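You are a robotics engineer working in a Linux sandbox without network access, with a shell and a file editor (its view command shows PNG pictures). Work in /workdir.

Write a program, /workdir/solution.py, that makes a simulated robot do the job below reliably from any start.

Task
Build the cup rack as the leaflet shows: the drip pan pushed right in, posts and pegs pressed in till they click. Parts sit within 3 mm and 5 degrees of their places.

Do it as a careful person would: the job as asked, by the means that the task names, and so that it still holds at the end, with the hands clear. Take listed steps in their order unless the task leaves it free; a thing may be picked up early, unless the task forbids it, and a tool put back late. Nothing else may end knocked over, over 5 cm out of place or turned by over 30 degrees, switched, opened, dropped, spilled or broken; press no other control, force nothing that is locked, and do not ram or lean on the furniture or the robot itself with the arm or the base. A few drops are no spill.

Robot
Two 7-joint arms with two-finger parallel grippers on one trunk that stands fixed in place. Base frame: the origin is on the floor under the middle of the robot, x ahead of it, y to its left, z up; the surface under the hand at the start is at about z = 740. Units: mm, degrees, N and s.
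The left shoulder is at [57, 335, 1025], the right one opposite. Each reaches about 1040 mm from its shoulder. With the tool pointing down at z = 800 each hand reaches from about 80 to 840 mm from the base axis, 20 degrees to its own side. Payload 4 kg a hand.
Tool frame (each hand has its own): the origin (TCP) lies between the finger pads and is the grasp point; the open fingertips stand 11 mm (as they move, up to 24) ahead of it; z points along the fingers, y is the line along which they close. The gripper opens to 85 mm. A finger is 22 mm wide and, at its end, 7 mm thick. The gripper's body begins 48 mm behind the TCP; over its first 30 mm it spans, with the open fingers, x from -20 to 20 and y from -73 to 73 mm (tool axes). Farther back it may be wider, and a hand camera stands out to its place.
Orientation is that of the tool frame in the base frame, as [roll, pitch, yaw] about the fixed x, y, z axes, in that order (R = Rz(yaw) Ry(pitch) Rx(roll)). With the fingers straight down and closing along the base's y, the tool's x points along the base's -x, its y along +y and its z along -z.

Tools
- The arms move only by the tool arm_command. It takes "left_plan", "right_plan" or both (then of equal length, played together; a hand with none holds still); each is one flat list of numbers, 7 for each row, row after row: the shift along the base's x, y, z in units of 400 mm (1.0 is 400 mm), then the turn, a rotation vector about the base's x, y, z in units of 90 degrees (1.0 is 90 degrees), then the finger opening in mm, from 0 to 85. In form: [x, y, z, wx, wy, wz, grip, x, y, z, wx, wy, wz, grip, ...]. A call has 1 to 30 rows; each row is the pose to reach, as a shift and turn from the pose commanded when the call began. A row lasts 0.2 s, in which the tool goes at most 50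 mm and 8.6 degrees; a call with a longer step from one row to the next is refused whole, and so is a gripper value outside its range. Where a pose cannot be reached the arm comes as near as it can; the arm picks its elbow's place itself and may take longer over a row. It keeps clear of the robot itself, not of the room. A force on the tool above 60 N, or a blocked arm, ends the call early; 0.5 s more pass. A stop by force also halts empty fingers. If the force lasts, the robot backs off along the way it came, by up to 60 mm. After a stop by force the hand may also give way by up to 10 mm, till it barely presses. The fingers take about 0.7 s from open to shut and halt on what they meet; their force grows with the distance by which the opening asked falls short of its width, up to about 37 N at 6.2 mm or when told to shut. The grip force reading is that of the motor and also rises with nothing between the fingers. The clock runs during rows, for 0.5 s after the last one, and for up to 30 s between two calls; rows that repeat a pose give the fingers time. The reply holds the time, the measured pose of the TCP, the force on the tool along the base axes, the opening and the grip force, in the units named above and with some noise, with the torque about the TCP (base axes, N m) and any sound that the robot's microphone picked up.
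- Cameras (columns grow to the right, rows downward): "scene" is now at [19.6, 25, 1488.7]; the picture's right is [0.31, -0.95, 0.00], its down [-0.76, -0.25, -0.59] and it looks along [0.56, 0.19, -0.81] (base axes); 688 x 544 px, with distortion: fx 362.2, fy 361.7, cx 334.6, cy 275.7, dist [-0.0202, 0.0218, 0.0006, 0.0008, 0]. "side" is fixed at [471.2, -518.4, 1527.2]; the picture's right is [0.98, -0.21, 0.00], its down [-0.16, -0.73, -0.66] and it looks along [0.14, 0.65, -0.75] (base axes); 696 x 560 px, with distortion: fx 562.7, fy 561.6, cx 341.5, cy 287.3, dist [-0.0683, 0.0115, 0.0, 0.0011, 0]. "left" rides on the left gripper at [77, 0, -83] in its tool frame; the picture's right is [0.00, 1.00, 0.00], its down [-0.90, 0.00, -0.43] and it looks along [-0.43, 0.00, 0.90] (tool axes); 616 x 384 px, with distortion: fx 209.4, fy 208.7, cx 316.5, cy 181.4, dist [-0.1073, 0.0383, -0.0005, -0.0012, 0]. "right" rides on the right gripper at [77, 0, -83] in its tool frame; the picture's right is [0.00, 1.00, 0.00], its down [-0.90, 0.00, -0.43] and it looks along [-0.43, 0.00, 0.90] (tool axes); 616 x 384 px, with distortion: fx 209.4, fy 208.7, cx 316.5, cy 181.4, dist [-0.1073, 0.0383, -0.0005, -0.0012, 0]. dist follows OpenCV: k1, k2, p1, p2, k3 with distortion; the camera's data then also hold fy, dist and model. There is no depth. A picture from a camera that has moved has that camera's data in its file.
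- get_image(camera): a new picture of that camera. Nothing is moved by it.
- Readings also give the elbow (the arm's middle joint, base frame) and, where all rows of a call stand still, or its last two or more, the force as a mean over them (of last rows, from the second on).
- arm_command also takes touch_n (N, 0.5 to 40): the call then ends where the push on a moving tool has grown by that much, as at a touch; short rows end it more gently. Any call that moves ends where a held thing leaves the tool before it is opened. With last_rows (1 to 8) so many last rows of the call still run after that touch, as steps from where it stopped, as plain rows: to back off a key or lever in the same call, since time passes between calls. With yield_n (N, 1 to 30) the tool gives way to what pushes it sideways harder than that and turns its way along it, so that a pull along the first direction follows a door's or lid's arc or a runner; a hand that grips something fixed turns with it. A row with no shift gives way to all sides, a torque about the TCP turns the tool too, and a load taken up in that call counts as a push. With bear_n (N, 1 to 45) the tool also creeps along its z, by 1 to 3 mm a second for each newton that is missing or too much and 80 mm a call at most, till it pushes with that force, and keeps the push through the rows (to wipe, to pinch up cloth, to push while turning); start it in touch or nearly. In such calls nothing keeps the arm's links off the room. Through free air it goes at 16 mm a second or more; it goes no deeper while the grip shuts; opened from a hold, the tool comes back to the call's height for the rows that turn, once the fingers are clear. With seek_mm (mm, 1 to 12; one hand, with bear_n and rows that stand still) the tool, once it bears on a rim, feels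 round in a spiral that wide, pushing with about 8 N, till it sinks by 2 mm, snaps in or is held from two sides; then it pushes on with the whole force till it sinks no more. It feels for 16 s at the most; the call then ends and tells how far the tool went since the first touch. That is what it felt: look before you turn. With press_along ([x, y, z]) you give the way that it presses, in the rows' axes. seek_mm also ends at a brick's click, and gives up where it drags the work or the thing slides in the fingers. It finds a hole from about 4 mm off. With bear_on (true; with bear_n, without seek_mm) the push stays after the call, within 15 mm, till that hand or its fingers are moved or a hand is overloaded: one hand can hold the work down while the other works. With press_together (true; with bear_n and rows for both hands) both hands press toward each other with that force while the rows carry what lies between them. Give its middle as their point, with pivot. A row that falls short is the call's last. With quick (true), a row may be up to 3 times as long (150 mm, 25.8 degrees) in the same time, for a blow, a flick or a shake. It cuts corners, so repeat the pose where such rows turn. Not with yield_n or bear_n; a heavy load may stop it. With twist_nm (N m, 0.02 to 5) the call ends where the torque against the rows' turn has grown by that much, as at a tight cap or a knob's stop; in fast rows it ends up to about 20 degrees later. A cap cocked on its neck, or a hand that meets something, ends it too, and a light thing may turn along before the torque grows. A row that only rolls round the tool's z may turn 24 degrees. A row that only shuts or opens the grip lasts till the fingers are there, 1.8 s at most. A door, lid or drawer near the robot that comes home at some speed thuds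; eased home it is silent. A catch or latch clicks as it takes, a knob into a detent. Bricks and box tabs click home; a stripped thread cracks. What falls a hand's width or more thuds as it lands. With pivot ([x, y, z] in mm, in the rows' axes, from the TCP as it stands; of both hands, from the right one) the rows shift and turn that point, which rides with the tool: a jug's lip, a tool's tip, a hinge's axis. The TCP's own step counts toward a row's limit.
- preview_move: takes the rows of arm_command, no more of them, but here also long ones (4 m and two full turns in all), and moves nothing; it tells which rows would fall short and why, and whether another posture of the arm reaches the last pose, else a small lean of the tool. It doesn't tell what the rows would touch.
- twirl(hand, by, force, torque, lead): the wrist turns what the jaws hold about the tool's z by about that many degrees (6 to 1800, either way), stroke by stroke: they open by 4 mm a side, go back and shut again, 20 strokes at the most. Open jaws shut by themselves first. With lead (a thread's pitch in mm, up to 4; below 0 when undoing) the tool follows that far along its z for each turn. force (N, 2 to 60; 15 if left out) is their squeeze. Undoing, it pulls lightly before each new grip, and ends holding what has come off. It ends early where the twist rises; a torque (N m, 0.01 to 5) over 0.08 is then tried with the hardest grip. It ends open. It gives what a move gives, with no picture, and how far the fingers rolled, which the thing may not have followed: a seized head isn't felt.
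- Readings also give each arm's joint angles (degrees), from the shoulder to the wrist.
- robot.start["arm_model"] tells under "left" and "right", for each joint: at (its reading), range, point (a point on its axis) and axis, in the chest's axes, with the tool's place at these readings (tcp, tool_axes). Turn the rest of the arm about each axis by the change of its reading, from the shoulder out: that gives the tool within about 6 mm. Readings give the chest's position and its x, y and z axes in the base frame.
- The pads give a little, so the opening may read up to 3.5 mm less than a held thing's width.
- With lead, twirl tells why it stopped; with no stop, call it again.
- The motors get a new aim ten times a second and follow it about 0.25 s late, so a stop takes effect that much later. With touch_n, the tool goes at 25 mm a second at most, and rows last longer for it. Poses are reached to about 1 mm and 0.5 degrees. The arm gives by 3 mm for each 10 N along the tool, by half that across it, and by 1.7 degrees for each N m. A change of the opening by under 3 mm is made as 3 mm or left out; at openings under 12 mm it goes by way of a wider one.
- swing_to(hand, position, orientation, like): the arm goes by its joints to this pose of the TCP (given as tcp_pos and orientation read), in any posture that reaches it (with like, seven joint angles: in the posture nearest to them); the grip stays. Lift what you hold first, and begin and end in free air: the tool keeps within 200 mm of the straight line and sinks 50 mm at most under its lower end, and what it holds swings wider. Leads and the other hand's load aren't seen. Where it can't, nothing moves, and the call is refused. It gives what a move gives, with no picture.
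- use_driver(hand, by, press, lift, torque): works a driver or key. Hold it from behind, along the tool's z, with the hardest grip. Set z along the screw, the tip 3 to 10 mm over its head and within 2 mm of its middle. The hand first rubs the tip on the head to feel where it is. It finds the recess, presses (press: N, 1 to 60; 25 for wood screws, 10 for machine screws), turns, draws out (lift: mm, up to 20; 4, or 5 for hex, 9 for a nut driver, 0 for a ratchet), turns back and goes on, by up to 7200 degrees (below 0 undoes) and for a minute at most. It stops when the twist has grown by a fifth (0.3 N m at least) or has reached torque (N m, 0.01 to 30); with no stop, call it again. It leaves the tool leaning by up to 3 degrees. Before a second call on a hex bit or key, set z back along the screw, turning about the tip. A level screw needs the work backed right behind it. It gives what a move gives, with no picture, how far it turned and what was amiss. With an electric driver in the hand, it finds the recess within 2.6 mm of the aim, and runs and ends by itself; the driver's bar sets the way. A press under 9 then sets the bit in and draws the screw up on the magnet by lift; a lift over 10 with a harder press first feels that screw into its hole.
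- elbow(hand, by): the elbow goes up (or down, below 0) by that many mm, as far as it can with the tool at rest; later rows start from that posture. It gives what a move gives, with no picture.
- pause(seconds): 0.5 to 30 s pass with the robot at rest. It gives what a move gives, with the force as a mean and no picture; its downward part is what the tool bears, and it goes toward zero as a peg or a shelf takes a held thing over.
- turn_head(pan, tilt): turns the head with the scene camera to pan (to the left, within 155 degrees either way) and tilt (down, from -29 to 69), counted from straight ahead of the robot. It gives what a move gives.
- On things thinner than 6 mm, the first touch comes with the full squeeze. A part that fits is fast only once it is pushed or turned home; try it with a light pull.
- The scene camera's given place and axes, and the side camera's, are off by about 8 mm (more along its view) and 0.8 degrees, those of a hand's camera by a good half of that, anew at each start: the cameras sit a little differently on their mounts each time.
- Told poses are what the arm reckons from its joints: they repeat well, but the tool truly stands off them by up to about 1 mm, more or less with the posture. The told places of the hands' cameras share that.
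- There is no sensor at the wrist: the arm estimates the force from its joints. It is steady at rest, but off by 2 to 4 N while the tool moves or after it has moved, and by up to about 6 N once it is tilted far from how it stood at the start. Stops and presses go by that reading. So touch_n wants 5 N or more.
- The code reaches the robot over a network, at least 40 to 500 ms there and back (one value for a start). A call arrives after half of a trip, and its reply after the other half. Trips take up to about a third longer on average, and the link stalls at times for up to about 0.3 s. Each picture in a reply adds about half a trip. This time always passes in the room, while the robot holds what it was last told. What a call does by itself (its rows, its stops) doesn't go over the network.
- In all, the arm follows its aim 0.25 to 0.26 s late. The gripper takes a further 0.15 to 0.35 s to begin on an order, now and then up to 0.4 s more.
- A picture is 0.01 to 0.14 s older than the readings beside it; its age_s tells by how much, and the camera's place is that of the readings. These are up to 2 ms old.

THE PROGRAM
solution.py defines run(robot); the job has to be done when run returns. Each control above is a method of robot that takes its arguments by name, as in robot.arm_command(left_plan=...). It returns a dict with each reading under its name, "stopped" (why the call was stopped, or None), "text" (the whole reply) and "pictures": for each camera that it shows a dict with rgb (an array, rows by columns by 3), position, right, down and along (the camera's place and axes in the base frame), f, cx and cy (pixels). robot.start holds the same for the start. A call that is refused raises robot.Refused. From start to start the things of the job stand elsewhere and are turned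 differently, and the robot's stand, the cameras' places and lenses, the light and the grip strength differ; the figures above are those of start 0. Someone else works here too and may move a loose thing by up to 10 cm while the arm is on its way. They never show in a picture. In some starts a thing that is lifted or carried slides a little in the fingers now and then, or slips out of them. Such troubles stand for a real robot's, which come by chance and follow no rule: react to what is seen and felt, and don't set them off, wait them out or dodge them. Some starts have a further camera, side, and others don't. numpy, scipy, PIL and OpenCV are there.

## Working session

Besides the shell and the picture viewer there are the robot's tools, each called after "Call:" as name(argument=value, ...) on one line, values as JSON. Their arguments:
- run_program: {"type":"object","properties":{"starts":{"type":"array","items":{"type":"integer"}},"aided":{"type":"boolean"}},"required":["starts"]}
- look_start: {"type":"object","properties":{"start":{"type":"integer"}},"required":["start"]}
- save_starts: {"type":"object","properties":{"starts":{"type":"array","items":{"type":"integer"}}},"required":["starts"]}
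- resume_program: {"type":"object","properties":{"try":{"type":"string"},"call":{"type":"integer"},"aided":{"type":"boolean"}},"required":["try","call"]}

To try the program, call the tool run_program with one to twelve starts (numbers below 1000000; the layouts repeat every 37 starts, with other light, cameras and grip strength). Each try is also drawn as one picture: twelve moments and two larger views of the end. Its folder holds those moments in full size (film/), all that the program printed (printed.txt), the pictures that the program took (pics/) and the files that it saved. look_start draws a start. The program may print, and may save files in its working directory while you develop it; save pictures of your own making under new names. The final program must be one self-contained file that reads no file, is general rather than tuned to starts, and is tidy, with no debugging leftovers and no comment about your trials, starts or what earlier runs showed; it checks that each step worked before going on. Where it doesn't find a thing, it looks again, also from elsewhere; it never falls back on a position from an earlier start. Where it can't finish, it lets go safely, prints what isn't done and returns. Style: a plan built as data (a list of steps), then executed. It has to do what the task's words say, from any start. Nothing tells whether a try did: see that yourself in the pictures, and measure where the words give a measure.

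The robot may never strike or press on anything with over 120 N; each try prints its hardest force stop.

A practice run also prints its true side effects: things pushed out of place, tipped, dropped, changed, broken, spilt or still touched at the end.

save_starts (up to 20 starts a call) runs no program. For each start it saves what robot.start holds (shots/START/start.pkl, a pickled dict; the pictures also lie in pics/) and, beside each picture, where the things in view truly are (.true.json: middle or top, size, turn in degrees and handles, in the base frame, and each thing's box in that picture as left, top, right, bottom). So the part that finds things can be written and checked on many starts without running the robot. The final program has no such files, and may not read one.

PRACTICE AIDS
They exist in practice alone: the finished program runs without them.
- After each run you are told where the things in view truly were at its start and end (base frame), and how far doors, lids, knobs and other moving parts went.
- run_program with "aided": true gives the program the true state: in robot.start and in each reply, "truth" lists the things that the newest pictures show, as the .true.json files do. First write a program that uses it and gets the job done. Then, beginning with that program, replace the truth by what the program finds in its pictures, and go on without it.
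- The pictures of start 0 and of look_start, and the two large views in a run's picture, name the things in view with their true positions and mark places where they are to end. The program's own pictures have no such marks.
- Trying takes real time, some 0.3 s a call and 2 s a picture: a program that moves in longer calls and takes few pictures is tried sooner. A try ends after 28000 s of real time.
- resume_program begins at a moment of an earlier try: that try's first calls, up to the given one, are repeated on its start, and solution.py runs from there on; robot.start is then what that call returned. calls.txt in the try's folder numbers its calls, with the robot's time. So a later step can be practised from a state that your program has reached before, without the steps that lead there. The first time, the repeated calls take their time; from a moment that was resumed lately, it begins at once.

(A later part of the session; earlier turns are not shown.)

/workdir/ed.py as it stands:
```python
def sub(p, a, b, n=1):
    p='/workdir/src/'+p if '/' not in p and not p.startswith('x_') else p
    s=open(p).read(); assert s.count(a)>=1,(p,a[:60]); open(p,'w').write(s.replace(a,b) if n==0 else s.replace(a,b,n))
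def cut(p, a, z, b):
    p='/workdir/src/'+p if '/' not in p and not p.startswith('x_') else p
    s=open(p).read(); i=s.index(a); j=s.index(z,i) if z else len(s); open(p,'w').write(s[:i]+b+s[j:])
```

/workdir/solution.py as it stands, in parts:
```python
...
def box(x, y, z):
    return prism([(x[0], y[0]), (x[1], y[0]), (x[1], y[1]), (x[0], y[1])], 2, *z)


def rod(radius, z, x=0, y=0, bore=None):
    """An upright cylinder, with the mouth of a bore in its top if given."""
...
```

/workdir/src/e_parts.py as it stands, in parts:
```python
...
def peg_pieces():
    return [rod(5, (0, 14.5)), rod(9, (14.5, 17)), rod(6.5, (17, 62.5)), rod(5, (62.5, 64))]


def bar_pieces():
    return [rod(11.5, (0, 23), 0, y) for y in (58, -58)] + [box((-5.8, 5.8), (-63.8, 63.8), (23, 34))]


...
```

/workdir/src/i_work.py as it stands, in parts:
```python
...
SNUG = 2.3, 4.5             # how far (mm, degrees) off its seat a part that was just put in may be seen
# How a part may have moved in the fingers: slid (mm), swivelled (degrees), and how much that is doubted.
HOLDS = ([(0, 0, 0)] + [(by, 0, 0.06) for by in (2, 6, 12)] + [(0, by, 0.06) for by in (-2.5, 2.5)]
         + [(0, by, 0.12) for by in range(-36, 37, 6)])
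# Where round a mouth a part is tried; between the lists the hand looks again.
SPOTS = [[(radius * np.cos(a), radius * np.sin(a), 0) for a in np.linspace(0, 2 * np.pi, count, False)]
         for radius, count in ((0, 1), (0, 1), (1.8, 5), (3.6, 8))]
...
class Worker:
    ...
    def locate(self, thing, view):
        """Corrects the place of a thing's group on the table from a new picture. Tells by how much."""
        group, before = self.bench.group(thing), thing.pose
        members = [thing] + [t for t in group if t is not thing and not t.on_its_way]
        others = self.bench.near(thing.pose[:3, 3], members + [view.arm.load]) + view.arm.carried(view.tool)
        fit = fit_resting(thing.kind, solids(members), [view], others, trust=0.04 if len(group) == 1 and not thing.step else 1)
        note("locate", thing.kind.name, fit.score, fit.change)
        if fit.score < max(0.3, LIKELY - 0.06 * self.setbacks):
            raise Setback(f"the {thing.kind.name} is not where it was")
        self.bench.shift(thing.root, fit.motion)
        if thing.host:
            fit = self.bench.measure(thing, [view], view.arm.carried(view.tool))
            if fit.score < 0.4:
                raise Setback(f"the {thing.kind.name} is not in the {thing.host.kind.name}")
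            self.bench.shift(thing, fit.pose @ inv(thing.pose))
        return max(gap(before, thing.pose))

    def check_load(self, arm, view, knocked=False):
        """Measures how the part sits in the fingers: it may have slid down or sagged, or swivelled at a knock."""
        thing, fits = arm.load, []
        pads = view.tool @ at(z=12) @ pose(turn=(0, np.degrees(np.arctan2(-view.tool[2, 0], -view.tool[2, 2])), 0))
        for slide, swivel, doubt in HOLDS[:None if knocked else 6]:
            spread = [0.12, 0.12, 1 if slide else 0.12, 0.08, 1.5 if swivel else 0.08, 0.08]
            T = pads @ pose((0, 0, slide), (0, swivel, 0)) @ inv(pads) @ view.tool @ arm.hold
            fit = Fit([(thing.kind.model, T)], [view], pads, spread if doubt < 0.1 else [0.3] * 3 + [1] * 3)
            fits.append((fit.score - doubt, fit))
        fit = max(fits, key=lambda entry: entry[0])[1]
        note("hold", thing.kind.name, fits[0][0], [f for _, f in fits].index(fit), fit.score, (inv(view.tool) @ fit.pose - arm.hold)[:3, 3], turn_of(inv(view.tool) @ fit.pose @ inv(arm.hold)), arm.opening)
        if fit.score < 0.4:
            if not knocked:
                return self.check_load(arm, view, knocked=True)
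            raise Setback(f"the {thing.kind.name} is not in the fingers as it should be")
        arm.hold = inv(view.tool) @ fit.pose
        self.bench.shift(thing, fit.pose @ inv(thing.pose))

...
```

```bash
cd /workdir && cat src/g_bench.py src/d_arm.py
```

```text
# ----------------------------------------------------------------------------
# What stands where
# ----------------------------------------------------------------------------

KIT = {TIER: 1, BASE: 1, COMB: 1, PAN: 1, HOLDER: 1, BAR: 2, POST_BLOCK: 1, DIVIDER: 1, PEG: 3, POST: 4}
SURE, LIKELY = 0.62, 0.48       # shares of a model's edges that must be found
TOLERANCE = 3.0, 5.0            # how far (mm, degrees) a part may sit off its seat


class Thing:
    """A part, or a block that holds parts. It moves with its host, if it has one."""

    def __init__(self, kind, T, host=None):
        self.kind, self.pose, self.host = kind, T, host
        self.step, self.seat = None, None           # the step that it was put in for, and its place in the host
        self.home, self.pushes = False, 0           # whether it sits in that place; how often it was pushed on
        self.way_out = np.array([0, 0, 36.0])       # the shift that frees it from a host, in its own frame
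        self.failures = collections.Counter()       # added costs of the holds that have failed on it

    @property
    def on_its_way(self):
        return self.step is not None and not self.home

    @property
    def lift(self):
        """The shift that frees it."""
        return self.pose[:3, :3] @ self.way_out if self.host else np.array([0, 0, 22.0])

    @property
    def root(self):
        return self.host.root if self.host else self

    def misfit(self, T):
        """How far its middle is off its seat (host's axes) at this pose, and by what angle it is turned."""
        middle, seated = self.kind.model.middle, inv(self.host.pose) @ T
        return apply(seated, middle) - apply(self.seat, middle), gap(seated, self.seat)[1]


def solids(things):
    return [(thing.kind.model, thing.pose) for thing in things]


def level_frame(T):
    return pose(T[:3, 3])


def cell_of(points):
    cells = ((points[..., :2] - GRID_CORNER) / CELL).round().astype(int)
    return tuple(np.moveaxis(np.clip(cells, 0, np.array(GRID_SIZE) - 1), -1, 0))


def fit_resting(kind, members, views, others=(), slack=0.03, trust=1.0):
    """Fits things that rest on the table as one. The first is of this kind; it is taken to have been
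    mixed up if that fits better by more than trust."""
    T = members[0][1]
    best = None
    for mixup in [np.eye(4)] + (list(kind.mixups) if trust < 1 else []):
        swap = T @ mixup @ inv(T)
        if mixup[2, 2] < 0:         # end for end: a lying rod is turned on the table
            if T[2, 2] > 0.5:
                continue
            swap = turned(np.eye(4), (0, 0, 180), apply(T, mixup[:3, 3] / 2))
        frame = level_frame(swap @ T @ pose(kind.model.middle))
        fit = Fit([(m, swap @ U) for m, U in members], views, frame, [5, 5, slack, 0.01, 0.01, 5], (6, 4, 2, 2), others)
        fit.motion = frame @ at(*fit.change[:2], 0, fit.change[5]) @ inv(frame) @ swap
        fit.pose = fit.motion @ T
        fit.score *= colour_match(kind, fit.pose, views, [(m, fit.motion @ U) for m, U in members[1:]] + list(others))
        if best is None or fit.beats(best, trust):
            best = fit
    return best


def sheets(cells):
    """Those of the cells that belong to something as large as a leaflet."""
    cells = cv2.morphologyEx(cells.astype(np.uint8), cv2.MORPH_CLOSE, np.ones((3, 3)))
    cells = cv2.morphologyEx(cells, cv2.MORPH_OPEN, np.ones((33, 61)), borderValue=0)
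    return cv2.dilate(cells, np.ones((5, 5))) > 0


class Bench:
    """The table with the things on it."""

    def __init__(self):
        self.things = []
        self.missing = []                                   # things that are no longer where they were
        self.top = np.ones(GRID_SIZE, bool)
        self.clutter = np.full(GRID_SIZE, 400, np.float32)  # heights of all that is not of the kit

    def all(self, kind):
        return [thing for thing in self.things if thing.kind is kind]

    def group(self, thing):
        """The thing's root, and everything that moves with it."""
        return self.riders(thing.root)

    def riders(self, thing):
        """The thing, and everything that sits in it."""
        return [thing] + [rider for t in self.things if t.host is thing for rider in self.riders(t)]

    def shift(self, thing, motion):
        for rider in self.riders(thing):
            rider.pose = motion @ rider.pose

    def forget(self, thing):
        """Has a thing looked for anew."""
        self.things.remove(thing)
        self.missing.append(thing)

    def near(self, point, skip=()):
        return solids(t for t in self.things if t not in skip and norm((t.pose[:3, 3] - point)[:2]) < 330)

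    @staticmethod
    def unpack(kind, T):
        """The things that belong together when one of this kind is found at T."""
        thing = Thing(kind, T)
        if kind is POST_BLOCK:
            return [thing] + [Thing(POST, T @ at(x, y, 4), thing) for x, y in POST_HOLES]
        if kind is DIVIDER and T[2, 2] > 0.9:
            thing.host = Thing(DIVIDER_BLOCK, T @ at(z=-4))
            return [thing, thing.host]
        return [thing]

    def find(self, kind, views, space, members=None, rough=False, depth=14):
        """The best fit for one more thing of this kind that rests on the table, or None."""
        allowed = self.top.copy()
        for thing in self.things:
            if thing.kind not in (POST_BLOCK, DIVIDER_BLOCK):
                allowed &= ~footprint(thing.kind.model, thing.pose)
        members = members or (lambda T: solids(self.unpack(kind, T)))

        def tried(T, trust):
            seen = best_views(views, kind.model, T, 1 if rough else 4)
            return seen and fit_resting(kind, members(T), seen, self.near(T[:3, 3]), 6 if rough else 0.03, trust)

        guesses = [guess for template in kind.templates for guess in template.search(space, allowed, depth)]
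        best = None
        for rank, (_, T) in enumerate(sorted(guesses, key=lambda guess: -guess[0])):
            fit = tried(T, 1)
            if fit and fit.score > 0.36:
                fit = tried(fit.pose, 0)
            if fit and fit.score > (best.score if best else LIKELY + 0.08 * (rank > 30)):
                best = fit
                if best.score > SURE:
                    break
        return best

    def lacking(self):
        return [kind for kind, count in KIT.items() if len(self.all(kind)) < count]

    def take_stock(self, views, space, wanted=KIT, rough=False, spot=None):
        """Looks for the kit's things that are not known yet; harder, if the pictures are close ones of a spot."""
        for kind in wanted:
            lost = [thing for thing in self.missing if thing.kind is kind]
            while kind in self.lacking():
                fit = self.find(kind, views, space, rough=rough, depth=14 if spot is None else 30 if lost else 250)
                found = fit and self.unpack(kind, fit.pose)
                unmoved = fit and any(norm(apply(t.pose, kind.model.middle) - fit.middle) < 4 for t in lost)
                if lost and not (unmoved or fit and fit.score > SURE + 0.06):
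                    if spot is None:
                        break
                    near = [thing for thing in self.things if norm(thing.pose[:2, 3] - spot) < 420]
                    stray = fit_stray(kind, lost[-1].pose, spot, views, near, self.top, self.clutter)
                    if stray and stray.score > LIKELY and (not fit or stray.beats(fit, 0.04)):
                        found = [Thing(kind, kind.upright(stray.pose))]
                if not found:
                    break
                self.things += found
                note("found", kind.name, fit and fit.score, found[0].pose[:3, 3], yaw_of(found[0].pose), found[0].pose[2, :3])

    def measure(self, thing, views, others=()):
        """Fits a thing that sits in a host. One that is not home yet may be anywhere on its way in."""
        starts, spread = [thing.pose], [0.4, 0.4, 0.04, 0.4, 0.4, 0.4]
        if thing.on_its_way:
            way, (play, swivel) = np.array(thing.step.way), thing.step.play
            starts = [thing.host.pose @ pose(out * unit(way)) @ thing.seat for out in np.arange(0, norm(way), 6)]
            spread = [*np.where(way, 2, [play, play, 0.3]), swivel, swivel, swivel]
        others = self.near(thing.pose[:3, 3], self.riders(thing)) + list(others)
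        fits = [Fit([(thing.kind.model, T)], views, T @ pose(thing.kind.model.middle), spread, (4, 3, 2, 2), others)
                for T in starts]
        fits[0].score += 0.03
        for fit in fits:
            fit.score *= colour_match(thing.kind, fit.pose, views, others)
        best = max(fits, key=lambda fit: fit.score)
        note("  measure", thing.kind.name, best.score, fits.index(best), best.change)
        return best

    def inspect(self, thing, views):
        """A part that has been put in stays home, unless the pictures show clearly that it is not."""
        seen = best_views(views, thing.kind.model, thing.pose, 5)
        others = self.near(thing.pose[:3, 3], [thing])
        if sum(len(view.edge_points(thing.kind.model, thing.pose, others)[0]) for view in seen) > 160:
            thing.home = False
            fit = self.measure(thing, seen)
            miss, tilt = thing.misfit(fit.pose)
            thing.home = fit.score > 0.4 and norm(miss) < TOLERANCE[0] and tilt < TOLERANCE[1]
            note("inspect", thing.kind.name, fit.score, norm(miss), tilt, thing.home)

    def follow_up(self, root, views, space):
        """Checks that a thing on the table, with all that sits in it, is still there; if not, it is missing."""
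        group = self.group(root)
        steady = [thing for thing in group if not thing.on_its_way]
        members, seen = solids(steady), best_views(views, root.kind.model, root.pose, 4)
        fit = seen and fit_resting(root.kind, members, seen, self.near(root.pose[:3, 3], steady))
        note("check", root.kind.name, fit and fit.score, fit and fit.change)
        if fit and fit.score > SURE:
            self.shift(root, fit.motion)
        elif root.step or root.kind in (BASE, POST_BLOCK) and len(group) > 1:
            self.things = [thing for thing in self.things if thing not in group]
            moved = self.find(root.kind, views, space, lambda T: [(m, T @ inv(root.pose) @ U) for m, U in members])
            self.things += group
            if moved and moved.score > (fit.score + 0.04 if fit else 0):
                turned_round = moved.pose[:3, 0] @ root.pose[:3, 0] < 0
                self.shift(root, (moved.pose @ root.kind.mixups[0] if turned_round else moved.pose) @ inv(root.pose))
            elif fit and fit.score > LIKELY:
                self.shift(root, fit.motion)
        elif root.kind.grips:
            self.forget(root)

    def update(self, views, spot=None):
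        """Checks that the known things are still there, and looks for all others."""
        space = colour_space(views, 36)
        self.top = table_top(space)
        for root in [thing for thing in self.things if not thing.host]:
            self.follow_up(root, views, space)
        for thing in self.things:
            if thing.host and thing.home and not thing.step.clicks:
                self.inspect(thing, views)
        doubtful = [thing for thing in self.things + self.missing if thing.host and not thing.home]
        self.things, self.missing = ([t for t in things if t not in doubtful] for things in (self.things, self.missing))
        for thing in doubtful:
            seen = best_views(views, thing.kind.model, thing.pose, 4)
            fit = thing.kind in self.lacking() and thing.host in self.things and seen and self.measure(thing, seen)
            if fit and fit.score > LIKELY:
                thing.pose = fit.pose
                self.things.append(thing)
            else:
                self.missing.append(thing)
        for thing in [thing for thing in self.things if thing.host and thing.host not in self.things]:
            self.forget(thing)
        self.take_stock(views, space, spot=spot)
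        self.missing = [thing for thing in self.missing if thing.kind in self.lacking()]
        self.map_clutter(space)

    def map_clutter(self, space):
        """Whatever hides the wood from all sides and is not of the kit is taken to be in the way."""
        blocked = (space[WOOD] < 0.12) | (space.sum(axis=0) < 0.3)
        heights = np.cumprod(blocked | np.roll(blocked, -1, axis=0), axis=0).sum(axis=0) * LAYER
        heights = cv2.morphologyEx(heights.astype(np.float32), cv2.MORPH_OPEN, np.ones((2, 2)))
        for thing in self.things:
            heights[footprint(thing.kind.model, thing.pose, 10)] = 0
        heights[np.cumsum(self.top, axis=0) == 0] = 0       # nothing stands before the table or beside it
        heights[(np.cumsum(self.top, axis=0) <= 4) | (np.cumsum(self.top[:, ::-1], axis=1)[:, ::-1] <= 4)
                & (heights < 60)] = 0
        sheet = sheets((heights > 0) & self.top)            # these hide all behind them, but lean back
        heights[sheet] = np.minimum(heights, 2.2 * CELL * np.cumsum(sheet, axis=0))[sheet]
        by_wall = self.top & ~sheet & (np.cumsum(self.top[::-1], axis=0)[::-1] < 30)
        for thing in self.things:                           # nor can the wood be seen between a part and the wall
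            for behind in np.arange(0, thing.kind.model.high[2], 15):
                heights[by_wall & footprint(thing.kind.model, shifted(thing.pose, (behind, 0, 0)), 14)] = 0
        self.clutter = np.minimum(self.clutter, heights)

    def heights(self, skip=()):
        heights = self.clutter.copy()
        for thing in self.things:
            if thing not in skip:
                for piece in thing.kind.model.pieces:
                    under = footprint(piece, thing.pose)
                    heights[under] = np.maximum(heights[under], apply(thing.pose, piece.corners)[:, 2].max() - TABLE)
        for thing in self.missing:      # it may lie on top of whatever is there
            around = footprint(thing.kind.model, thing.pose, 60)
            heights[around] = heights[around].max(initial=0) + min(60, thing.kind.model.high[2])
        return heights

    def cloud(self, skip=()):
        """Points on everything that the hand must keep clear of."""
        rim = self.clutter - cv2.erode(self.clutter, np.ones((3, 3)))
        points = [apply(t.pose, t.kind.model.skin) for t in self.things if t not in skip]
        for drop in np.arange(0, 280, 14):
            cells = np.argwhere(rim > drop) if drop else 2 * np.argwhere(self.clutter[::2, ::2] > 0)
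            points.append(np.c_[GRID_CORNER + CELL * cells, TABLE + self.clutter[tuple(cells.T)] - drop])
        return np.vstack(points)

# ----------------------------------------------------------------------------
# The arms
# ----------------------------------------------------------------------------

ROW_SHIFT, ROW_TURN, CALL_ROWS = 48.0, 8.3, 30
EASY_POSTURE = np.array([0.0, 45, 0, 80, 0, 60, 0])
EASY_LOW = np.array([-120.0, -15, -170, 14, -150, 12, -165])
EASY_HIGH = np.array([120.0, 110, 170, 135, 150, 112, 165])


def between(A, B, step=ROW_SHIFT):
    """Poses one row apart on the straight line from A (left out) to B."""
    turn, shift = turn_of(B @ inv(A)), B[:3, 3] - A[:3, 3]
    rows = int(np.ceil(max(norm(shift) / step, norm(turn) / ROW_TURN, 1e-3)))
    return [shifted(turned(A, turn * s), shift * s) for s in np.arange(1, rows + 1) / rows]


def rows_along(poses, step=ROW_SHIFT):
    """Poses one row apart along a path, its first pose left out."""
    fine = [T for A, B in zip(poses, poses[1:]) for T in between(A, B, 8)]
    rows = [poses[0]]
    for T, beyond in zip(fine, fine[1:]):
        shift, turn = gap(rows[-1], beyond)
        if shift > step or turn > ROW_TURN:
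            rows.append(T)
    return rows[1:] + fine[-1:]


class Arm:
    def __init__(self, robot, name):
        self.robot, self.name = robot, name
        self.side = 1 if name == "left" else -1
        start, model = robot.start, robot.start["arm_model"][name]
        chest = pose(start["chest position"])
        chest[:3, :3] = np.transpose(start["chest axes"])
        self.zero = np.array(model["at"], float)
        self.pivots = apply(chest, model["point"])
        self.axes = unit(np.array(model["axis"]) @ chest[:3, :3].T)
        self.zero_tool = pose(model["tcp"], Rotation.from_matrix(np.transpose(model["tool_axes"]))
                              .as_rotvec(degrees=True))
        self.zero_tool = chest @ self.zero_tool
        self.hand_length = norm(self.zero_tool[:3, 3] - self.pivots[5])
        self.length = norm(self.pivots[3] - self.pivots[1]) + norm(self.pivots[5] - self.pivots[3])
        self.grip = FULL_OPENING
        self.load, self.hold = None, None       # the thing in the fingers, and its pose in the tool frame
        self.clicked = self.slipped = False     # since they were last cleared
        self.read(start)
        self.mount = inv(self.tool) @ View(start["pictures"][name]).told
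        self.mount_error = np.eye(4)

    def read(self, reply):
        self.reply = reply
        self.tool = pose(reply[self.name + "_tcp_pos"])
        self.tool[:3, :3] = Rotation.from_euler("xyz", reply[self.name + "_orientation"], degrees=True).as_matrix()
        self.joints = np.array(reply[self.name + "_joint angles"], float)
        self.force = np.array(reply[self.name + "_contact_force"], float)
        self.opening = float(reply[self.name + "_opening"])
        self.clicked |= "snap" in str(reply.get("heard"))
        self.slipped |= "left the tool" in str(reply.get("stopped"))

    # Kinematics, for many postures at once

    def forward(self, joints):
        """Tool poses, and the pivots and axes of the joints."""
        T = np.tile(np.eye(4), (len(joints), 1, 1))
        pivots, axes = [], []
        for pivot, axis, angle in zip(self.pivots, self.axes, (joints - self.zero).T):
            pivots.append(T[:, :3, :3] @ pivot + T[:, :3, 3])
            axes.append(T[:, :3, :3] @ axis)
            T[:, :3, :3] = T[:, :3, :3] @ Rotation.from_rotvec(np.outer(angle, axis), degrees=True).as_matrix()
            T[:, :3, 3] = pivots[-1] - T[:, :3, :3] @ pivot
        return T @ self.zero_tool, np.stack(pivots, axis=1), np.stack(axes, axis=1)

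    def postures(self, tools):
        """Joint angles (elbow up) for tool poses, and by how many degrees each clears its limits."""
        tools, free = np.array(tools), [0, 1, 3, 4, 5]
        joints = np.tile(EASY_POSTURE, (len(tools), 1))
        for _ in range(22):
            T, pivots, axes = self.forward(joints)
            z = T[:, None, :3, 2]
            miss = np.c_[(tools[:, :3, 3] - T[:, :3, 3]) / 300, np.cross(T[:, :3, 2], tools[:, :3, 2])]
            rates = np.concatenate([np.cross(axes, T[:, None, :3, 3] - pivots) / 300,
                                    axes - z * (axes * z).sum(axis=2, keepdims=True)], axis=2)[:, free]
            step = np.linalg.solve(rates @ rates.transpose(0, 2, 1) + 2e-3 * np.eye(5), rates @ miss[..., None])
            step = np.degrees(step[..., 0])
            joints[:, free] += step * np.minimum(1, 20 / (np.abs(step).max(axis=1, keepdims=True) + 1e-9))
            joints[:, 3] = np.maximum(joints[:, 3], 5)
        roll = np.arctan2((np.cross(T[:, :3, 0], tools[:, :3, 0]) * axes[:, 6]).sum(axis=1),
                          (T[:, :3, 0] * tools[:, :3, 0]).sum(axis=1))
        joints[:, 6] = np.degrees(roll)
        ease = np.minimum(joints - EASY_LOW, EASY_HIGH - joints).min(axis=1)
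        off_shoulder = np.linalg.norm(pivots[:, 5, :2] - self.pivots[1, :2] * [1, -1], axis=1) - 190
        off_trunk = pivots[:, 5, 0] - 130
        ease = np.minimum(ease, np.minimum(off_shoulder, off_trunk) / 3)
        return joints, np.where(np.linalg.norm(miss, axis=1) < 0.01, ease, -99)

    def sweep(self, goal, shares=np.linspace(0, 1, 40)):
        """Poses at these shares of the way to goal, as the joints would lead, but evenly rising."""
        ends = self.postures([self.tool, goal])[0]
        ends[0, 6] = self.joints[6] + wrap(ends[0, 6] - self.joints[6])
        poses = self.forward(ends[0] + shares[:, None] * (ends[1] - ends[0]))[0]
        poses[:, 2, 3] = self.tool[2, 3] + shares * (goal - self.tool)[2, 3]
        poses[shares == 0], poses[shares == 1] = self.tool, goal
        return poses

    def level_sweep(self, goal, shares):
        """The same, but turning about the vertical and tilting no more than it has to."""
        poses = self.sweep(goal)
        yaw = sum(turn_of(B @ inv(A))[2] for A, B in zip(poses, poses[1:]))
        tilt = turn_of(at(yaw=-yaw) @ goal @ inv(self.tool))
        poses = self.sweep(goal, shares)
        poses[:, :3, :3] = [(at(yaw=s * yaw) @ pose(turn=s * tilt) @ self.tool)[:3, :3] for s in shares]
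        return poses

    # Commands

    def rows(self, poses):
        return [float(v) for T in poses for v in
                (*(T[:3, 3] - self.tool[:3, 3]) / 400, *turn_of(T @ inv(self.tool)) / 90, self.grip)]

    def follow(self, poses, **options):
        return follow({self: poses}, **options)

    def move(self, *goals, step=ROW_SHIFT, **options):
        """Straight lines through the goals. Tells whether the tool went all the way."""
        legs = zip((self.tool,) + goals, goals)
        return self.follow([T for A, B in legs for T in between(A, B, step=step)], **options)

    def swing(self, goal):
        """Goes to goal by the joints, into the easy posture."""
        try:
            self.read(self.robot.swing_to(
                hand=self.name, position=goal[:3, 3].tolist(), like=self.postures([goal])[0][0].tolist(),
                orientation=Rotation.from_matrix(goal[:3, :3]).as_euler("xyz", degrees=True).tolist()))
        except self.robot.Refused:
            return False
        return max(gap(self.tool, goal)) < 4

    def raise_elbow(self):
        if abs(self.joints[2]) > 30:
            self.read(self.robot.elbow(hand=self.name, by=150))
            note("elbow", self.joints)

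        self.grip = float(opening)
        self.follow([self.tool])

    def look(self):
        view = View(self.robot.get_image(camera=self.name)["pictures"][self.name], opening=self.opening)
        view.arm, view.tool = self, view.told @ inv(self.mount)
        view.camera = view.told @ self.mount_error
        self.last_view = view
        return view

    def preview(self, tool):
        """A stand-in for the picture that the hand would take at this pose."""
        view = copy.copy(self.last_view)
        view.tool, view.camera, view.opening = tool, tool @ self.mount @ self.mount_error, self.opening
        return view

    def carried(self, tool):
        return [(self.load.kind.model, tool @ self.hold)] if self.load else []


def follow(paths, **options):
    """Plays a list of poses for each arm. Tells whether nothing stopped them."""
    length = max(len(poses) for poses in paths.values())
    paths = {arm: poses + poses[-1:] * (length - len(poses)) for arm, poses in paths.items()}
    robot, done = next(iter(paths)).robot, 0
    while done < length:
        end = done + 1
        while end < min(length, done + CALL_ROWS) and all(gap(a.tool, p[end])[1] < 170 for a, p in paths.items()):
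            end += 1
        reply = robot.arm_command(**{a.name + "_plan": a.rows(p[done:end]) for a, p in paths.items()}, **options)
        for arm in paths:
            arm.read(reply)
        if reply["stopped"] or any(max(gap(arm.tool, poses[end - 1])) > 4 for arm, poses in paths.items()):
            return False
        done = end
    return True
```

```bash
cd /workdir && cat > /tmp/e1.py <<'EOF'
import sys; sys.path.insert(0,'/workdir')
from ed import *
sub('e_parts.py','return [rod(5, (0, 14.5)), rod(9, (14.5, 17)), rod(6.5, (17, 62.5)), rod(5, (62.5, 64))]','return [rod(3.6, (0, 2)), rod(5, (2, 14.5)), rod(9, (14.5, 17)), rod(6.5, (17, 63))]')
sub('e_parts.py','[box((-5.8, 5.8), (-63.8, 63.8), (23, 34))]','[box((-5.8, 5.8), (-63, 63), (23, 33.5))]')
cut('i_work.py','# How a part may have moved in the fingers','# Where round a mouth','''# How a part may have moved in the fingers: slid (mm), swivelled (degrees), and how much that is doubted.
SLIDES = [(0, 0, 0)] + [(by, 0, 0.06) for by in (2, 6, 12)]
SAGS = [(0, by, 0.06) for by in (-2.5, 2.5)]
SWIVELS = [(0, by, 0.12) for by in range(-36, 37, 6)]
''')
sub('i_work.py','''        for slide, swivel, doubt in HOLDS[:None if knocked else 6]:''','''        for slide, swivel, doubt in SLIDES + SAGS * int(thing.kind.model.radius > 90) + SWIVELS * knocked:''')
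sub('i_work.py','''        if fit.score < 0.4:
            if not knocked:
                return self.check_load(arm, view, knocked=True)
            raise''','''        if fit.score < 0.4 and not knocked:
            return self.check_load(arm, view, knocked=True)
        if fit.score < 0.32:
            raise''')
EOF
python3 /tmp/e1.py && ./mk.sh x_dev.py && python3 -c "
import solution as s
for k in s.KIT: print(k.name, round(k.model.radius), len(k.grips))
" && grep -n "def check_load" -A 22 src/i_work.py | tail -12
```

```text
2335 solution.py
upper tier 139 44
base 142 8
saucer comb 111 60
drip pan 112 70
chopstick holder 65 78
carrying bar 72 30
post block 117 0
divider 49 50
peg 34 44
post 73 44
142-        if fit.score < 0.4 and not knocked:
143-            return self.check_load(arm, view, knocked=True)
144-        if fit.score < 0.32:
145-            raise Setback(f"the {thing.kind.name} is not in the fingers as it should be")
146-        arm.hold = inv(view.tool) @ fit.pose
147-        self.bench.shift(thing, fit.pose @ inv(thing.pose))
148-
149-    # Moving
150-
151-    def travel(self, arm, goal):
152-        """Goes to goal round or over everything that stands in between."""
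153-        for attempt in range(3):
```

Call:
run_program(starts=[22,23,26,29,31,32,33,34,35,36], aided=true)

```text
start 22: the program ran to its end; ended at 869 s after 417 calls; force stops 0; side effects: none; picture: runs/021_start22/film.png
truly, at the start (base frame, mm): cup rack base middle [576.0, 142.0, 768.0], turned 41.0 degrees; drip pan middle [786.0, -188.0, 755.0], turned -95.0 degrees; saucer comb middle [817.0, 507.0, 763.0], turned 44.0 degrees; chopstick holder middle [482.0, -265.0, 780.0], turned 168.0 degrees; divider middle [584.0, -35.0, 789.0], turned -90.0 degrees; upper tier middle [562.0, 488.0, 752.0], turned -63.0 degrees; carrying bar middle [793.0, 193.0, 757.0], turned -177.0 degrees; carrying bar middle [692.0, -34.0, 757.0], turned 75.0 degrees; rack post middle [641.0, -100.0, 816.0], turned 90.0 degrees; rack post middle [641.0, -160.0, 816.0], turned 90.0 degrees; rack post middle [641.0, -220.0, 816.0], turned 90.0 degrees; rack post middle [641.0, -280.0, 816.0], turned 90.0 degrees; cup peg middle [501.0, -155.0, 748.0], turned 142.0 degrees; cup peg middle [595.0, -190.0, 782.0], turned 90.0 degrees; cup peg middle [602.0, -350.0, 748.0], turned -153.0 degrees; post block middle [619.0, -190.0, 752.0], turned -90.0 degrees
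truly, at the end (base frame, mm): cup rack base middle [465.0, 61.0, 768.0], turned -129.0 degrees; drip pan middle [453.0, 71.0, 759.0], turned -129.0 degrees; saucer comb middle [465.0, 61.0, 791.0], turned -129.0 degrees; chopstick holder middle [390.0, -32.0, 785.0], turned -129.0 degrees; divider middle [387.0, -35.0, 794.0], turned -130.0 degrees; upper tier middle [465.0, 61.0, 893.0], turned 51.0 degrees; carrying bar middle [534.0, 145.0, 922.0], turned -129.0 degrees; carrying bar middle [397.0, -22.0, 922.0], turned -129.0 degrees; rack post middle [578.0, 108.0, 848.0], turned 50.0 degrees; rack post middle [352.0, 15.0, 848.0], turned 51.0 degrees; rack post middle [489.0, 182.0, 848.0], turned 162.0 degrees; rack post middle [441.0, -59.0, 848.0], turned 50.0 degrees; cup peg middle [465.0, 61.0, 919.0], turned -135.0 degrees; cup peg middle [427.0, 15.0, 919.0], turned 45.0 degrees; cup peg middle [504.0, 108.0, 919.0], turned -118.0 degrees; sealing ring middle [538.0, -541.0, 754.0], turned 81.0 degrees

start 23: the program ran to its end; ended at 1129 s after 537 calls; force stops 0; side effects: none; picture: runs/021_start23/film.png
truly, at the start (base frame, mm): cup rack base middle [447.0, 250.0, 768.0], turned -115.0 degrees; drip pan middle [770.0, -127.0, 755.0], turned 147.0 degrees; saucer comb middle [720.0, 631.0, 763.0], turned -143.0 degrees; chopstick holder middle [374.0, -49.0, 780.0], turned 21.0 degrees; divider middle [630.0, 181.0, 789.0], turned -88.0 degrees; upper tier middle [469.0, 534.0, 752.0], turned 89.0 degrees; carrying bar middle [693.0, 370.0, 757.0], turned 82.0 degrees; carrying bar middle [665.0, 73.0, 757.0], turned -83.0 degrees; rack post middle [590.0, -12.0, 816.0], turned 88.0 degrees; rack post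 middle [588.0, -72.0, 816.0], turned 88.0 degrees; rack post middle [586.0, -132.0, 816.0], turned 88.0 degrees; rack post middle [583.0, -192.0, 816.0], turned 88.0 degrees; cup peg middle [377.0, 36.0, 748.0], turned 126.0 degrees; cup peg middle [541.0, -100.0, 782.0], turned 88.0 degrees; cup peg middle [547.0, -238.0, 748.0], turned 46.0 degrees; sealing ring middle [525.0, -454.0, 754.0], turned 88.0 degrees
truly, at the end (base frame, mm): cup rack base middle [478.0, 337.0, 768.0], turned -37.0 degrees; drip pan middle [469.0, 325.0, 759.0], turned -37.0 degrees; saucer comb middle [477.0, 336.0, 791.0], turned -37.0 degrees; chopstick holder middle [573.0, 265.0, 785.0], turned -37.0 degrees; divider middle [577.0, 262.0, 794.0], turned 144.0 degrees; upper tier middle [478.0, 337.0, 893.0], turned -37.0 degrees; carrying bar middle [565.0, 272.0, 922.0], turned -37.0 degrees; carrying bar middle [392.0, 402.0, 922.0], turned 143.0 degrees; rack post middle [426.0, 448.0, 848.0], turned 143.0 degrees; rack post middle [599.0, 319.0, 848.0], turned 143.0 degrees; rack post middle [356.0, 355.0, 848.0], turned -156.0 degrees; rack post middle [529.0, 226.0, 848.0], turned -157.0 degrees; cup peg middle [478.0, 337.0, 919.0], turned -48.0 degrees; cup peg middle [526.0, 301.0, 919.0], turned -114.0 degrees; cup peg middle [430.0, 373.0, 919.0], turned -26.0 degrees; sealing ring middle [525.0, -454.0, 754.0], turned 88.0 degrees

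start 26: the program ran to its end; ended at 722 s after 381 calls; force stops 0; side effects: none; picture: runs/021_start26/film.png
truly, at the start (base frame, mm): cup rack base middle [582.0, 147.0, 768.0], turned -104.0 degrees; drip pan middle [761.0, -149.0, 755.0], turned 179.0 degrees; saucer comb middle [754.0, 492.0, 763.0], turned 171.0 degrees; chopstick holder middle [726.0, -308.0, 780.0], turned -124.0 degrees; divider middle [476.0, -54.0, 789.0], turned -96.0 degrees; upper tier middle [490.0, 457.0, 752.0], turned 65.0 degrees; carrying bar middle [737.0, 292.0, 757.0], turned 177.0 degrees; carrying bar middle [724.0, 94.0, 757.0], turned -174.0 degrees; rack post middle [613.0, -105.0, 816.0], turned 94.0 degrees; rack post middle [617.0, -165.0, 816.0], turned 94.0 degrees; rack post middle [621.0, -225.0, 816.0], turned 94.0 degrees; rack post middle [625.0, -284.0, 816.0], turned 94.0 degrees; cup peg middle [533.0, -126.0, 748.0], turned -172.0 degrees; cup peg middle [527.0, -206.0, 748.0], turned 174.0 degrees; cup peg middle [487.0, -302.0, 748.0], turned 123.0 degrees; slotted block middle [476.0, -54.0, 752.0], turned -96.0 degrees
truly, at the end (base frame, mm): cup rack base middle [423.0, 79.0, 768.0], turned -130.0 degrees; drip pan middle [411.0, 88.0, 759.0], turned -130.0 degrees; saucer comb middle [422.0, 80.0, 791.0], turned -131.0 degrees; chopstick holder middle [345.0, -12.0, 785.0], turned -130.0 degrees; divider middle [343.0, -15.0, 794.0], turned 50.0 degrees; upper tier middle [423.0, 79.0, 893.0], turned -130.0 degrees; carrying bar middle [353.0, -3.0, 922.0], turned 50.0 degrees; carrying bar middle [493.0, 161.0, 922.0], turned -130.0 degrees; rack post middle [449.0, 199.0, 848.0], turned 50.0 degrees; rack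 post middle [397.0, -41.0, 848.0], turned 49.0 degrees; rack post middle [309.0, 34.0, 848.0], turned 49.0 degrees; rack post middle [537.0, 124.0, 848.0], turned 110.0 degrees; cup peg middle [462.0, 124.0, 919.0], turned -126.0 degrees; cup peg middle [384.0, 33.0, 919.0], turned -126.0 degrees; cup peg middle [423.0, 79.0, 919.0], turned -141.0 degrees; sealing ring middle [544.0, -545.0, 754.0], turned 90.0 degrees

start 29: the program ran to its end; ended at 1367 s after 572 calls; force stops 0; side effects: none; picture: runs/021_start29/film.png
truly, at the start (base frame, mm): cup rack base middle [474.0, 268.0, 768.0], turned -7.0 degrees; drip pan middle [750.0, -53.0, 755.0], turned -87.0 degrees; saucer comb middle [771.0, 489.0, 763.0], turned -89.0 degrees; chopstick holder middle [785.0, -219.0, 780.0], turned -96.0 degrees; divider middle [562.0, 98.0, 789.0], turned -107.0 degrees; upper tier middle [588.0, 591.0, 752.0], turned 73.0 degrees; carrying bar middle [687.0, 231.0, 757.0], turned 80.0 degrees; carrying bar middle [695.0, 124.0, 757.0], turned -39.0 degrees; rack post middle [641.0, 0.0, 816.0], turned 90.0 degrees; rack post middle [641.0, -60.0, 816.0], turned 90.0 degrees; rack post middle [641.0, -120.0, 816.0], turned 90.0 degrees; rack post middle [641.0, -180.0, 816.0], turned 90.0 degrees; cup peg middle [509.0, -27.0, 748.0], turned -155.0 degrees; cup peg middle [557.0, -80.0, 748.0], turned 142.0 degrees; cup peg middle [488.0, -111.0, 748.0], turned -151.0 degrees; slotted block middle [562.0, 98.0, 752.0], turned -107.0 degrees
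truly, at the end (base frame, mm): cup rack base middle [425.0, 140.0, 768.0], turned -131.0 degrees; drip pan middle [413.0, 149.0, 759.0], turned -131.0 degrees; saucer comb middle [425.0, 139.0, 791.0], turned -131.0 degrees; chopstick holder middle [348.0, 48.0, 785.0], turned -131.0 degrees; divider middle [345.0, 44.0, 794.0], turned 49.0 degrees; upper tier middle [426.0, 139.0, 893.0], turned -131.0 degrees; carrying bar middle [496.0, 221.0, 922.0], turned 49.0 degrees; carrying bar middle [354.0, 58.0, 922.0], turned 49.0 degrees; rack post middle [540.0, 183.0, 848.0], turned 49.0 degrees; rack post middle [452.0, 259.0, 848.0], turned 41.0 degrees; rack post middle [398.0, 20.0, 848.0], turned 49.0 degrees; rack post middle [310.0, 96.0, 848.0], turned 49.0 degrees; cup peg middle [426.0, 139.0, 919.0], turned -119.0 degrees; cup peg middle [465.0, 184.0, 919.0], turned 83.0 degrees; cup peg middle [386.0, 94.0, 919.0], turned -141.0 degrees; sealing ring middle [594.0, -445.0, 754.0], turned 90.0 degrees

start 31: the program ran to its end; ended at 700 s after 357 calls; force stops 0; side effects: none; picture: runs/021_start31/film.png
truly, at the start (base frame, mm): cup rack base middle [407.0, 238.0, 768.0], turned 171.0 degrees; drip pan middle [760.0, -117.0, 755.0], turned -96.0 degrees; saucer comb middle [828.0, 522.0, 763.0], turned -1.0 degrees; chopstick holder middle [713.0, -263.0, 780.0], turned -86.0 degrees; divider middle [511.0, 43.0, 789.0], turned -78.0 degrees; upper tier middle [534.0, 525.0, 752.0], turned 82.0 degrees; carrying bar middle [649.0, 165.0, 757.0], turned 28.0 degrees; carrying bar middle [750.0, 168.0, 757.0], turned 176.0 degrees; rack post middle [607.0, -70.0, 816.0], turned 94.0 degrees; rack post middle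 [611.0, -129.0, 816.0], turned 94.0 degrees; rack post middle [614.0, -189.0, 816.0], turned 94.0 degrees; rack post middle [618.0, -249.0, 816.0], turned 94.0 degrees; cup peg middle [472.0, -14.0, 748.0], turned 126.0 degrees; cup peg middle [450.0, -128.0, 748.0], turned -127.0 degrees; cup peg middle [509.0, -175.0, 748.0], turned 158.0 degrees; post block middle [591.0, -161.0, 752.0], turned -86.0 degrees
truly, at the end (base frame, mm): cup rack base middle [401.0, 141.0, 768.0], turned -139.0 degrees; drip pan middle [391.0, 153.0, 759.0], turned -139.0 degrees; saucer comb middle [400.0, 141.0, 791.0], turned 40.0 degrees; chopstick holder middle [309.0, 64.0, 785.0], turned -139.0 degrees; divider middle [305.0, 61.0, 794.0], turned -139.0 degrees; upper tier middle [401.0, 141.0, 893.0], turned -139.0 degrees; carrying bar middle [319.0, 71.0, 922.0], turned -139.0 degrees; carrying bar middle [483.0, 211.0, 922.0], turned -139.0 degrees; rack post middle [357.0, 26.0, 848.0], turned 40.0 degrees; rack post middle [281.0, 114.0, 848.0], turned 40.0 degrees; rack post middle [521.0, 167.0, 848.0], turned 161.0 degrees; rack post middle [445.0, 255.0, 848.0], turned -170.0 degrees; cup peg middle [446.0, 180.0, 919.0], turned -145.0 degrees; cup peg middle [355.0, 102.0, 919.0], turned -149.0 degrees; cup peg middle [401.0, 141.0, 919.0], turned -138.0 degrees; sealing ring middle [544.0, -495.0, 754.0], turned 90.0 degrees

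start 32: the program ran to its end; ended at 996 s after 513 calls; force stops 0; side effects: none; picture: runs/021_start32/film.png
truly, at the start (base frame, mm): cup rack base middle [529.0, 187.0, 768.0], turned -155.0 degrees; drip pan middle [745.0, -120.0, 755.0], turned -86.0 degrees; saucer comb middle [686.0, 555.0, 763.0], turned -73.0 degrees; chopstick holder middle [712.0, -266.0, 780.0], turned -90.0 degrees; divider middle [498.0, 16.0, 789.0], turned -59.0 degrees; upper tier middle [418.0, 438.0, 752.0], turned -14.0 degrees; carrying bar middle [698.0, 232.0, 757.0], turned -179.0 degrees; carrying bar middle [747.0, 152.0, 757.0], turned 174.0 degrees; rack post middle [587.0, -81.0, 816.0], turned 96.0 degrees; rack post middle [593.0, -141.0, 816.0], turned 96.0 degrees; rack post middle [600.0, -200.0, 816.0], turned 96.0 degrees; rack post middle [607.0, -260.0, 816.0], turned 96.0 degrees; cup peg middle [442.0, -55.0, 748.0], turned -122.0 degrees; cup peg middle [466.0, -99.0, 748.0], turned 120.0 degrees; cup peg middle [496.0, -210.0, 748.0], turned 138.0 degrees; post block middle [575.0, -173.0, 752.0], turned -84.0 degrees
truly, at the end (base frame, mm): cup rack base middle [337.0, 160.0, 768.0], turned 90.0 degrees; drip pan middle [352.0, 159.0, 759.0], turned 90.0 degrees; saucer comb middle [336.0, 160.0, 791.0], turned -90.0 degrees; chopstick holder middle [336.0, 280.0, 785.0], turned 90.0 degrees; divider middle [337.0, 284.0, 794.0], turned -90.0 degrees; upper tier middle [337.0, 161.0, 893.0], turned -90.0 degrees; carrying bar middle [337.0, 268.0, 922.0], turned -90.0 degrees; carrying bar middle [336.0, 52.0, 922.0], turned 90.0 degrees; rack post middle [279.0, 52.0, 848.0], turned -90.0 degrees; rack post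 middle [279.0, 268.0, 848.0], turned 61.0 degrees; rack post middle [395.0, 52.0, 848.0], turned -115.0 degrees; rack post middle [395.0, 268.0, 848.0], turned -141.0 degrees; cup peg middle [337.0, 161.0, 919.0], turned 82.0 degrees; cup peg middle [337.0, 221.0, 919.0], turned 102.0 degrees; cup peg middle [337.0, 101.0, 919.0], turned -57.0 degrees; sealing ring middle [544.0, -495.0, 754.0], turned 90.0 degrees

start 33: the program ran to its end; ended at 777 s after 422 calls; force stops 0; side effects: none; picture: runs/021_start33/film.png
truly, at the start (base frame, mm): cup rack base middle [534.0, 194.0, 768.0], turned -144.0 degrees; drip pan middle [701.0, -111.0, 755.0], turned -93.0 degrees; saucer comb middle [794.0, 510.0, 763.0], turned -72.0 degrees; chopstick holder middle [865.0, -290.0, 780.0], turned 59.0 degrees; divider middle [534.0, 15.0, 789.0], turned -90.0 degrees; upper tier middle [466.0, 478.0, 752.0], turned 19.0 degrees; carrying bar middle [742.0, 287.0, 757.0], turned 163.0 degrees; carrying bar middle [724.0, 126.0, 757.0], turned -159.0 degrees; rack post middle [591.0, -50.0, 816.0], turned 90.0 degrees; rack post middle [591.0, -110.0, 816.0], turned 90.0 degrees; rack post middle [591.0, -170.0, 816.0], turned 90.0 degrees; rack post middle [591.0, -230.0, 816.0], turned 90.0 degrees; cup peg middle [448.0, -121.0, 748.0], turned -149.0 degrees; cup peg middle [510.0, -134.0, 748.0], turned 158.0 degrees; cup peg middle [461.0, -217.0, 748.0], turned -179.0 degrees; slotted block middle [534.0, 15.0, 752.0], turned -90.0 degrees
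truly, at the end (base frame, mm): cup rack base middle [426.0, 101.0, 768.0], turned -141.0 degrees; drip pan middle [417.0, 113.0, 759.0], turned -141.0 degrees; saucer comb middle [425.0, 100.0, 791.0], turned -141.0 degrees; chopstick holder middle [333.0, 25.0, 785.0], turned -141.0 degrees; divider middle [329.0, 22.0, 794.0], turned 39.0 degrees; upper tier middle [426.0, 100.0, 893.0], turned -141.0 degrees; carrying bar middle [343.0, 32.0, 922.0], turned -141.0 degrees; carrying bar middle [510.0, 169.0, 922.0], turned 39.0 degrees; rack post middle [546.0, 124.0, 848.0], turned 40.0 degrees; rack post middle [472.0, 214.0, 848.0], turned 39.0 degrees; rack post middle [379.0, -13.0, 848.0], turned 40.0 degrees; rack post middle [305.0, 77.0, 848.0], turned 40.0 degrees; cup peg middle [427.0, 100.0, 919.0], turned -140.0 degrees; cup peg middle [473.0, 138.0, 919.0], turned -154.0 degrees; cup peg middle [380.0, 62.0, 919.0], turned -129.0 degrees; sealing ring middle [544.0, -495.0, 754.0], turned 90.0 degrees

start 34: the program ran to its end; ended at 774 s after 390 calls; force stops 0; side effects: none; picture: runs/021_start34/film.png
truly, at the start (base frame, mm): cup rack base middle [511.0, 134.0, 768.0], turned -154.0 degrees; drip pan middle [820.0, -200.0, 755.0], turned -96.0 degrees; saucer comb middle [826.0, 480.0, 763.0], turned 141.0 degrees; chopstick holder middle [400.0, -122.0, 780.0], turned 49.0 degrees; divider middle [590.0, -53.0, 789.0], turned -103.0 degrees; upper tier middle [453.0, 423.0, 752.0], turned -56.0 degrees; carrying bar middle [717.0, 210.0, 757.0], turned -142.0 degrees; carrying bar middle [734.0, 13.0, 757.0], turned -10.0 degrees; rack post middle [646.0, -128.0, 816.0], turned 90.0 degrees; rack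 post middle [646.0, -188.0, 816.0], turned 90.0 degrees; rack post middle [646.0, -248.0, 816.0], turned 90.0 degrees; rack post middle [646.0, -308.0, 816.0], turned 90.0 degrees; cup peg middle [498.0, -88.0, 748.0], turned 132.0 degrees; cup peg middle [600.0, -218.0, 782.0], turned 90.0 degrees; cup peg middle [543.0, -257.0, 748.0], turned 8.0 degrees; slotted block middle [590.0, -53.0, 752.0], turned -103.0 degrees
truly, at the end (base frame, mm): cup rack base middle [466.0, 100.0, 768.0], turned -140.0 degrees; drip pan middle [457.0, 112.0, 759.0], turned -140.0 degrees; saucer comb middle [467.0, 99.0, 791.0], turned -140.0 degrees; chopstick holder middle [374.0, 24.0, 785.0], turned -140.0 degrees; divider middle [372.0, 21.0, 794.0], turned 40.0 degrees; upper tier middle [467.0, 101.0, 893.0], turned 40.0 degrees; carrying bar middle [384.0, 31.0, 922.0], turned 40.0 degrees; carrying bar middle [549.0, 170.0, 922.0], turned -140.0 degrees; rack post middle [346.0, 75.0, 848.0], turned 40.0 degrees; rack post middle [511.0, 214.0, 848.0], turned 47.0 degrees; rack post middle [421.0, -14.0, 848.0], turned 32.0 degrees; rack post middle [586.0, 126.0, 848.0], turned -170.0 degrees; cup peg middle [467.0, 101.0, 919.0], turned -150.0 degrees; cup peg middle [421.0, 62.0, 919.0], turned 118.0 degrees; cup peg middle [513.0, 139.0, 919.0], turned -128.0 degrees; sealing ring middle [594.0, -545.0, 754.0], turned 90.0 degrees

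start 35: the program ran to its end; ended at 825 s after 442 calls; force stops 0; side effects: none; picture: runs/021_start35/film.png
truly, at the start (base frame, mm): cup rack base middle [474.0, -3.0, 768.0], turned 46.0 degrees; drip pan middle [736.0, -348.0, 755.0], turned -14.0 degrees; saucer comb middle [820.0, 334.0, 763.0], turned 71.0 degrees; chopstick holder middle [689.0, -121.0, 780.0], turned -172.0 degrees; divider middle [534.0, -185.0, 789.0], turned -90.0 degrees; upper tier middle [499.0, 277.0, 752.0], turned -85.0 degrees; carrying bar middle [622.0, 317.0, 757.0], turned -174.0 degrees; carrying bar middle [652.0, 105.0, 757.0], turned -10.0 degrees; rack post middle [591.0, -250.0, 816.0], turned 90.0 degrees; rack post middle [591.0, -310.0, 816.0], turned 90.0 degrees; rack post middle [591.0, -370.0, 816.0], turned 90.0 degrees; rack post middle [591.0, -430.0, 816.0], turned 90.0 degrees; cup peg middle [490.0, -280.0, 748.0], turned 51.0 degrees; cup peg middle [513.0, -382.0, 748.0], turned 166.0 degrees; cup peg middle [552.0, -489.0, 748.0], turned 95.0 degrees; post block middle [569.0, -340.0, 752.0], turned -90.0 degrees
truly, at the end (base frame, mm): cup rack base middle [358.0, -21.0, 768.0], turned 90.0 degrees; drip pan middle [373.0, -20.0, 759.0], turned 90.0 degrees; saucer comb middle [356.0, -21.0, 791.0], turned -90.0 degrees; chopstick holder middle [356.0, 99.0, 785.0], turned 90.0 degrees; divider middle [355.0, 103.0, 794.0], turned -89.0 degrees; upper tier middle [358.0, -21.0, 893.0], turned -90.0 degrees; carrying bar middle [357.0, 87.0, 922.0], turned -89.0 degrees; carrying bar middle [359.0, -129.0, 922.0], turned -90.0 degrees; rack post middle [417.0, -128.0, 848.0], turned -90.0 degrees; rack post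 middle [301.0, -129.0, 848.0], turned -59.0 degrees; rack post middle [299.0, 87.0, 848.0], turned -90.0 degrees; rack post middle [415.0, 88.0, 848.0], turned -90.0 degrees; cup peg middle [358.0, 39.0, 919.0], turned 86.0 degrees; cup peg middle [359.0, -81.0, 919.0], turned 88.0 degrees; cup peg middle [359.0, -21.0, 919.0], turned 92.0 degrees; sealing ring middle [544.0, -620.0, 754.0], turned 90.0 degrees

start 36: the program ran to its end; ended at 1045 s after 516 calls; force stops 0; side effects: none; picture: runs/021_start36/film.png
truly, at the start (base frame, mm): cup rack base middle [624.0, 283.0, 768.0], turned -89.0 degrees; drip pan middle [838.0, -38.0, 755.0], turned -180.0 degrees; saucer comb middle [745.0, 674.0, 763.0], turned 81.0 degrees; chopstick holder middle [731.0, -175.0, 780.0], turned -89.0 degrees; divider middle [488.0, 172.0, 789.0], turned -83.0 degrees; upper tier middle [464.0, 583.0, 752.0], turned 67.0 degrees; carrying bar middle [749.0, 436.0, 757.0], turned 10.0 degrees; carrying bar middle [454.0, 350.0, 757.0], turned 130.0 degrees; rack post middle [623.0, 33.0, 816.0], turned 88.0 degrees; rack post middle [620.0, -27.0, 816.0], turned 88.0 degrees; rack post middle [618.0, -87.0, 816.0], turned 88.0 degrees; rack post middle [616.0, -147.0, 816.0], turned 88.0 degrees; cup peg middle [509.0, 29.0, 748.0], turned -163.0 degrees; cup peg middle [521.0, -52.0, 748.0], turned 113.0 degrees; cup peg middle [537.0, -120.0, 748.0], turned -151.0 degrees; water filter base middle [614.0, -635.0, 764.0], turned -90.0 degrees
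truly, at the end (base frame, mm): cup rack base middle [277.0, -202.0, 768.0], turned 90.0 degrees; drip pan middle [293.0, -202.0, 759.0], turned 90.0 degrees; saucer comb middle [277.0, -202.0, 791.0], turned -90.0 degrees; chopstick holder middle [277.0, -83.0, 785.0], turned 90.0 degrees; divider middle [276.0, -78.0, 794.0], turned -90.0 degrees; upper tier middle [278.0, -203.0, 893.0], turned 90.0 degrees; carrying bar middle [278.0, -311.0, 922.0], turned -90.0 degrees; carrying bar middle [277.0, -95.0, 922.0], turned 90.0 degrees; rack post middle [220.0, -310.0, 848.0], turned 30.0 degrees; rack post middle [219.0, -94.0, 848.0], turned -90.0 degrees; rack post middle [335.0, -94.0, 848.0], turned -90.0 degrees; rack post middle [336.0, -310.0, 848.0], turned 150.0 degrees; cup peg middle [278.0, -143.0, 919.0], turned 95.0 degrees; cup peg middle [278.0, -203.0, 919.0], turned 81.0 degrees; cup peg middle [278.0, -263.0, 919.0], turned -168.0 degrees; water filter base middle [614.0, -635.0, 764.0], turned -90.0 degrees
```

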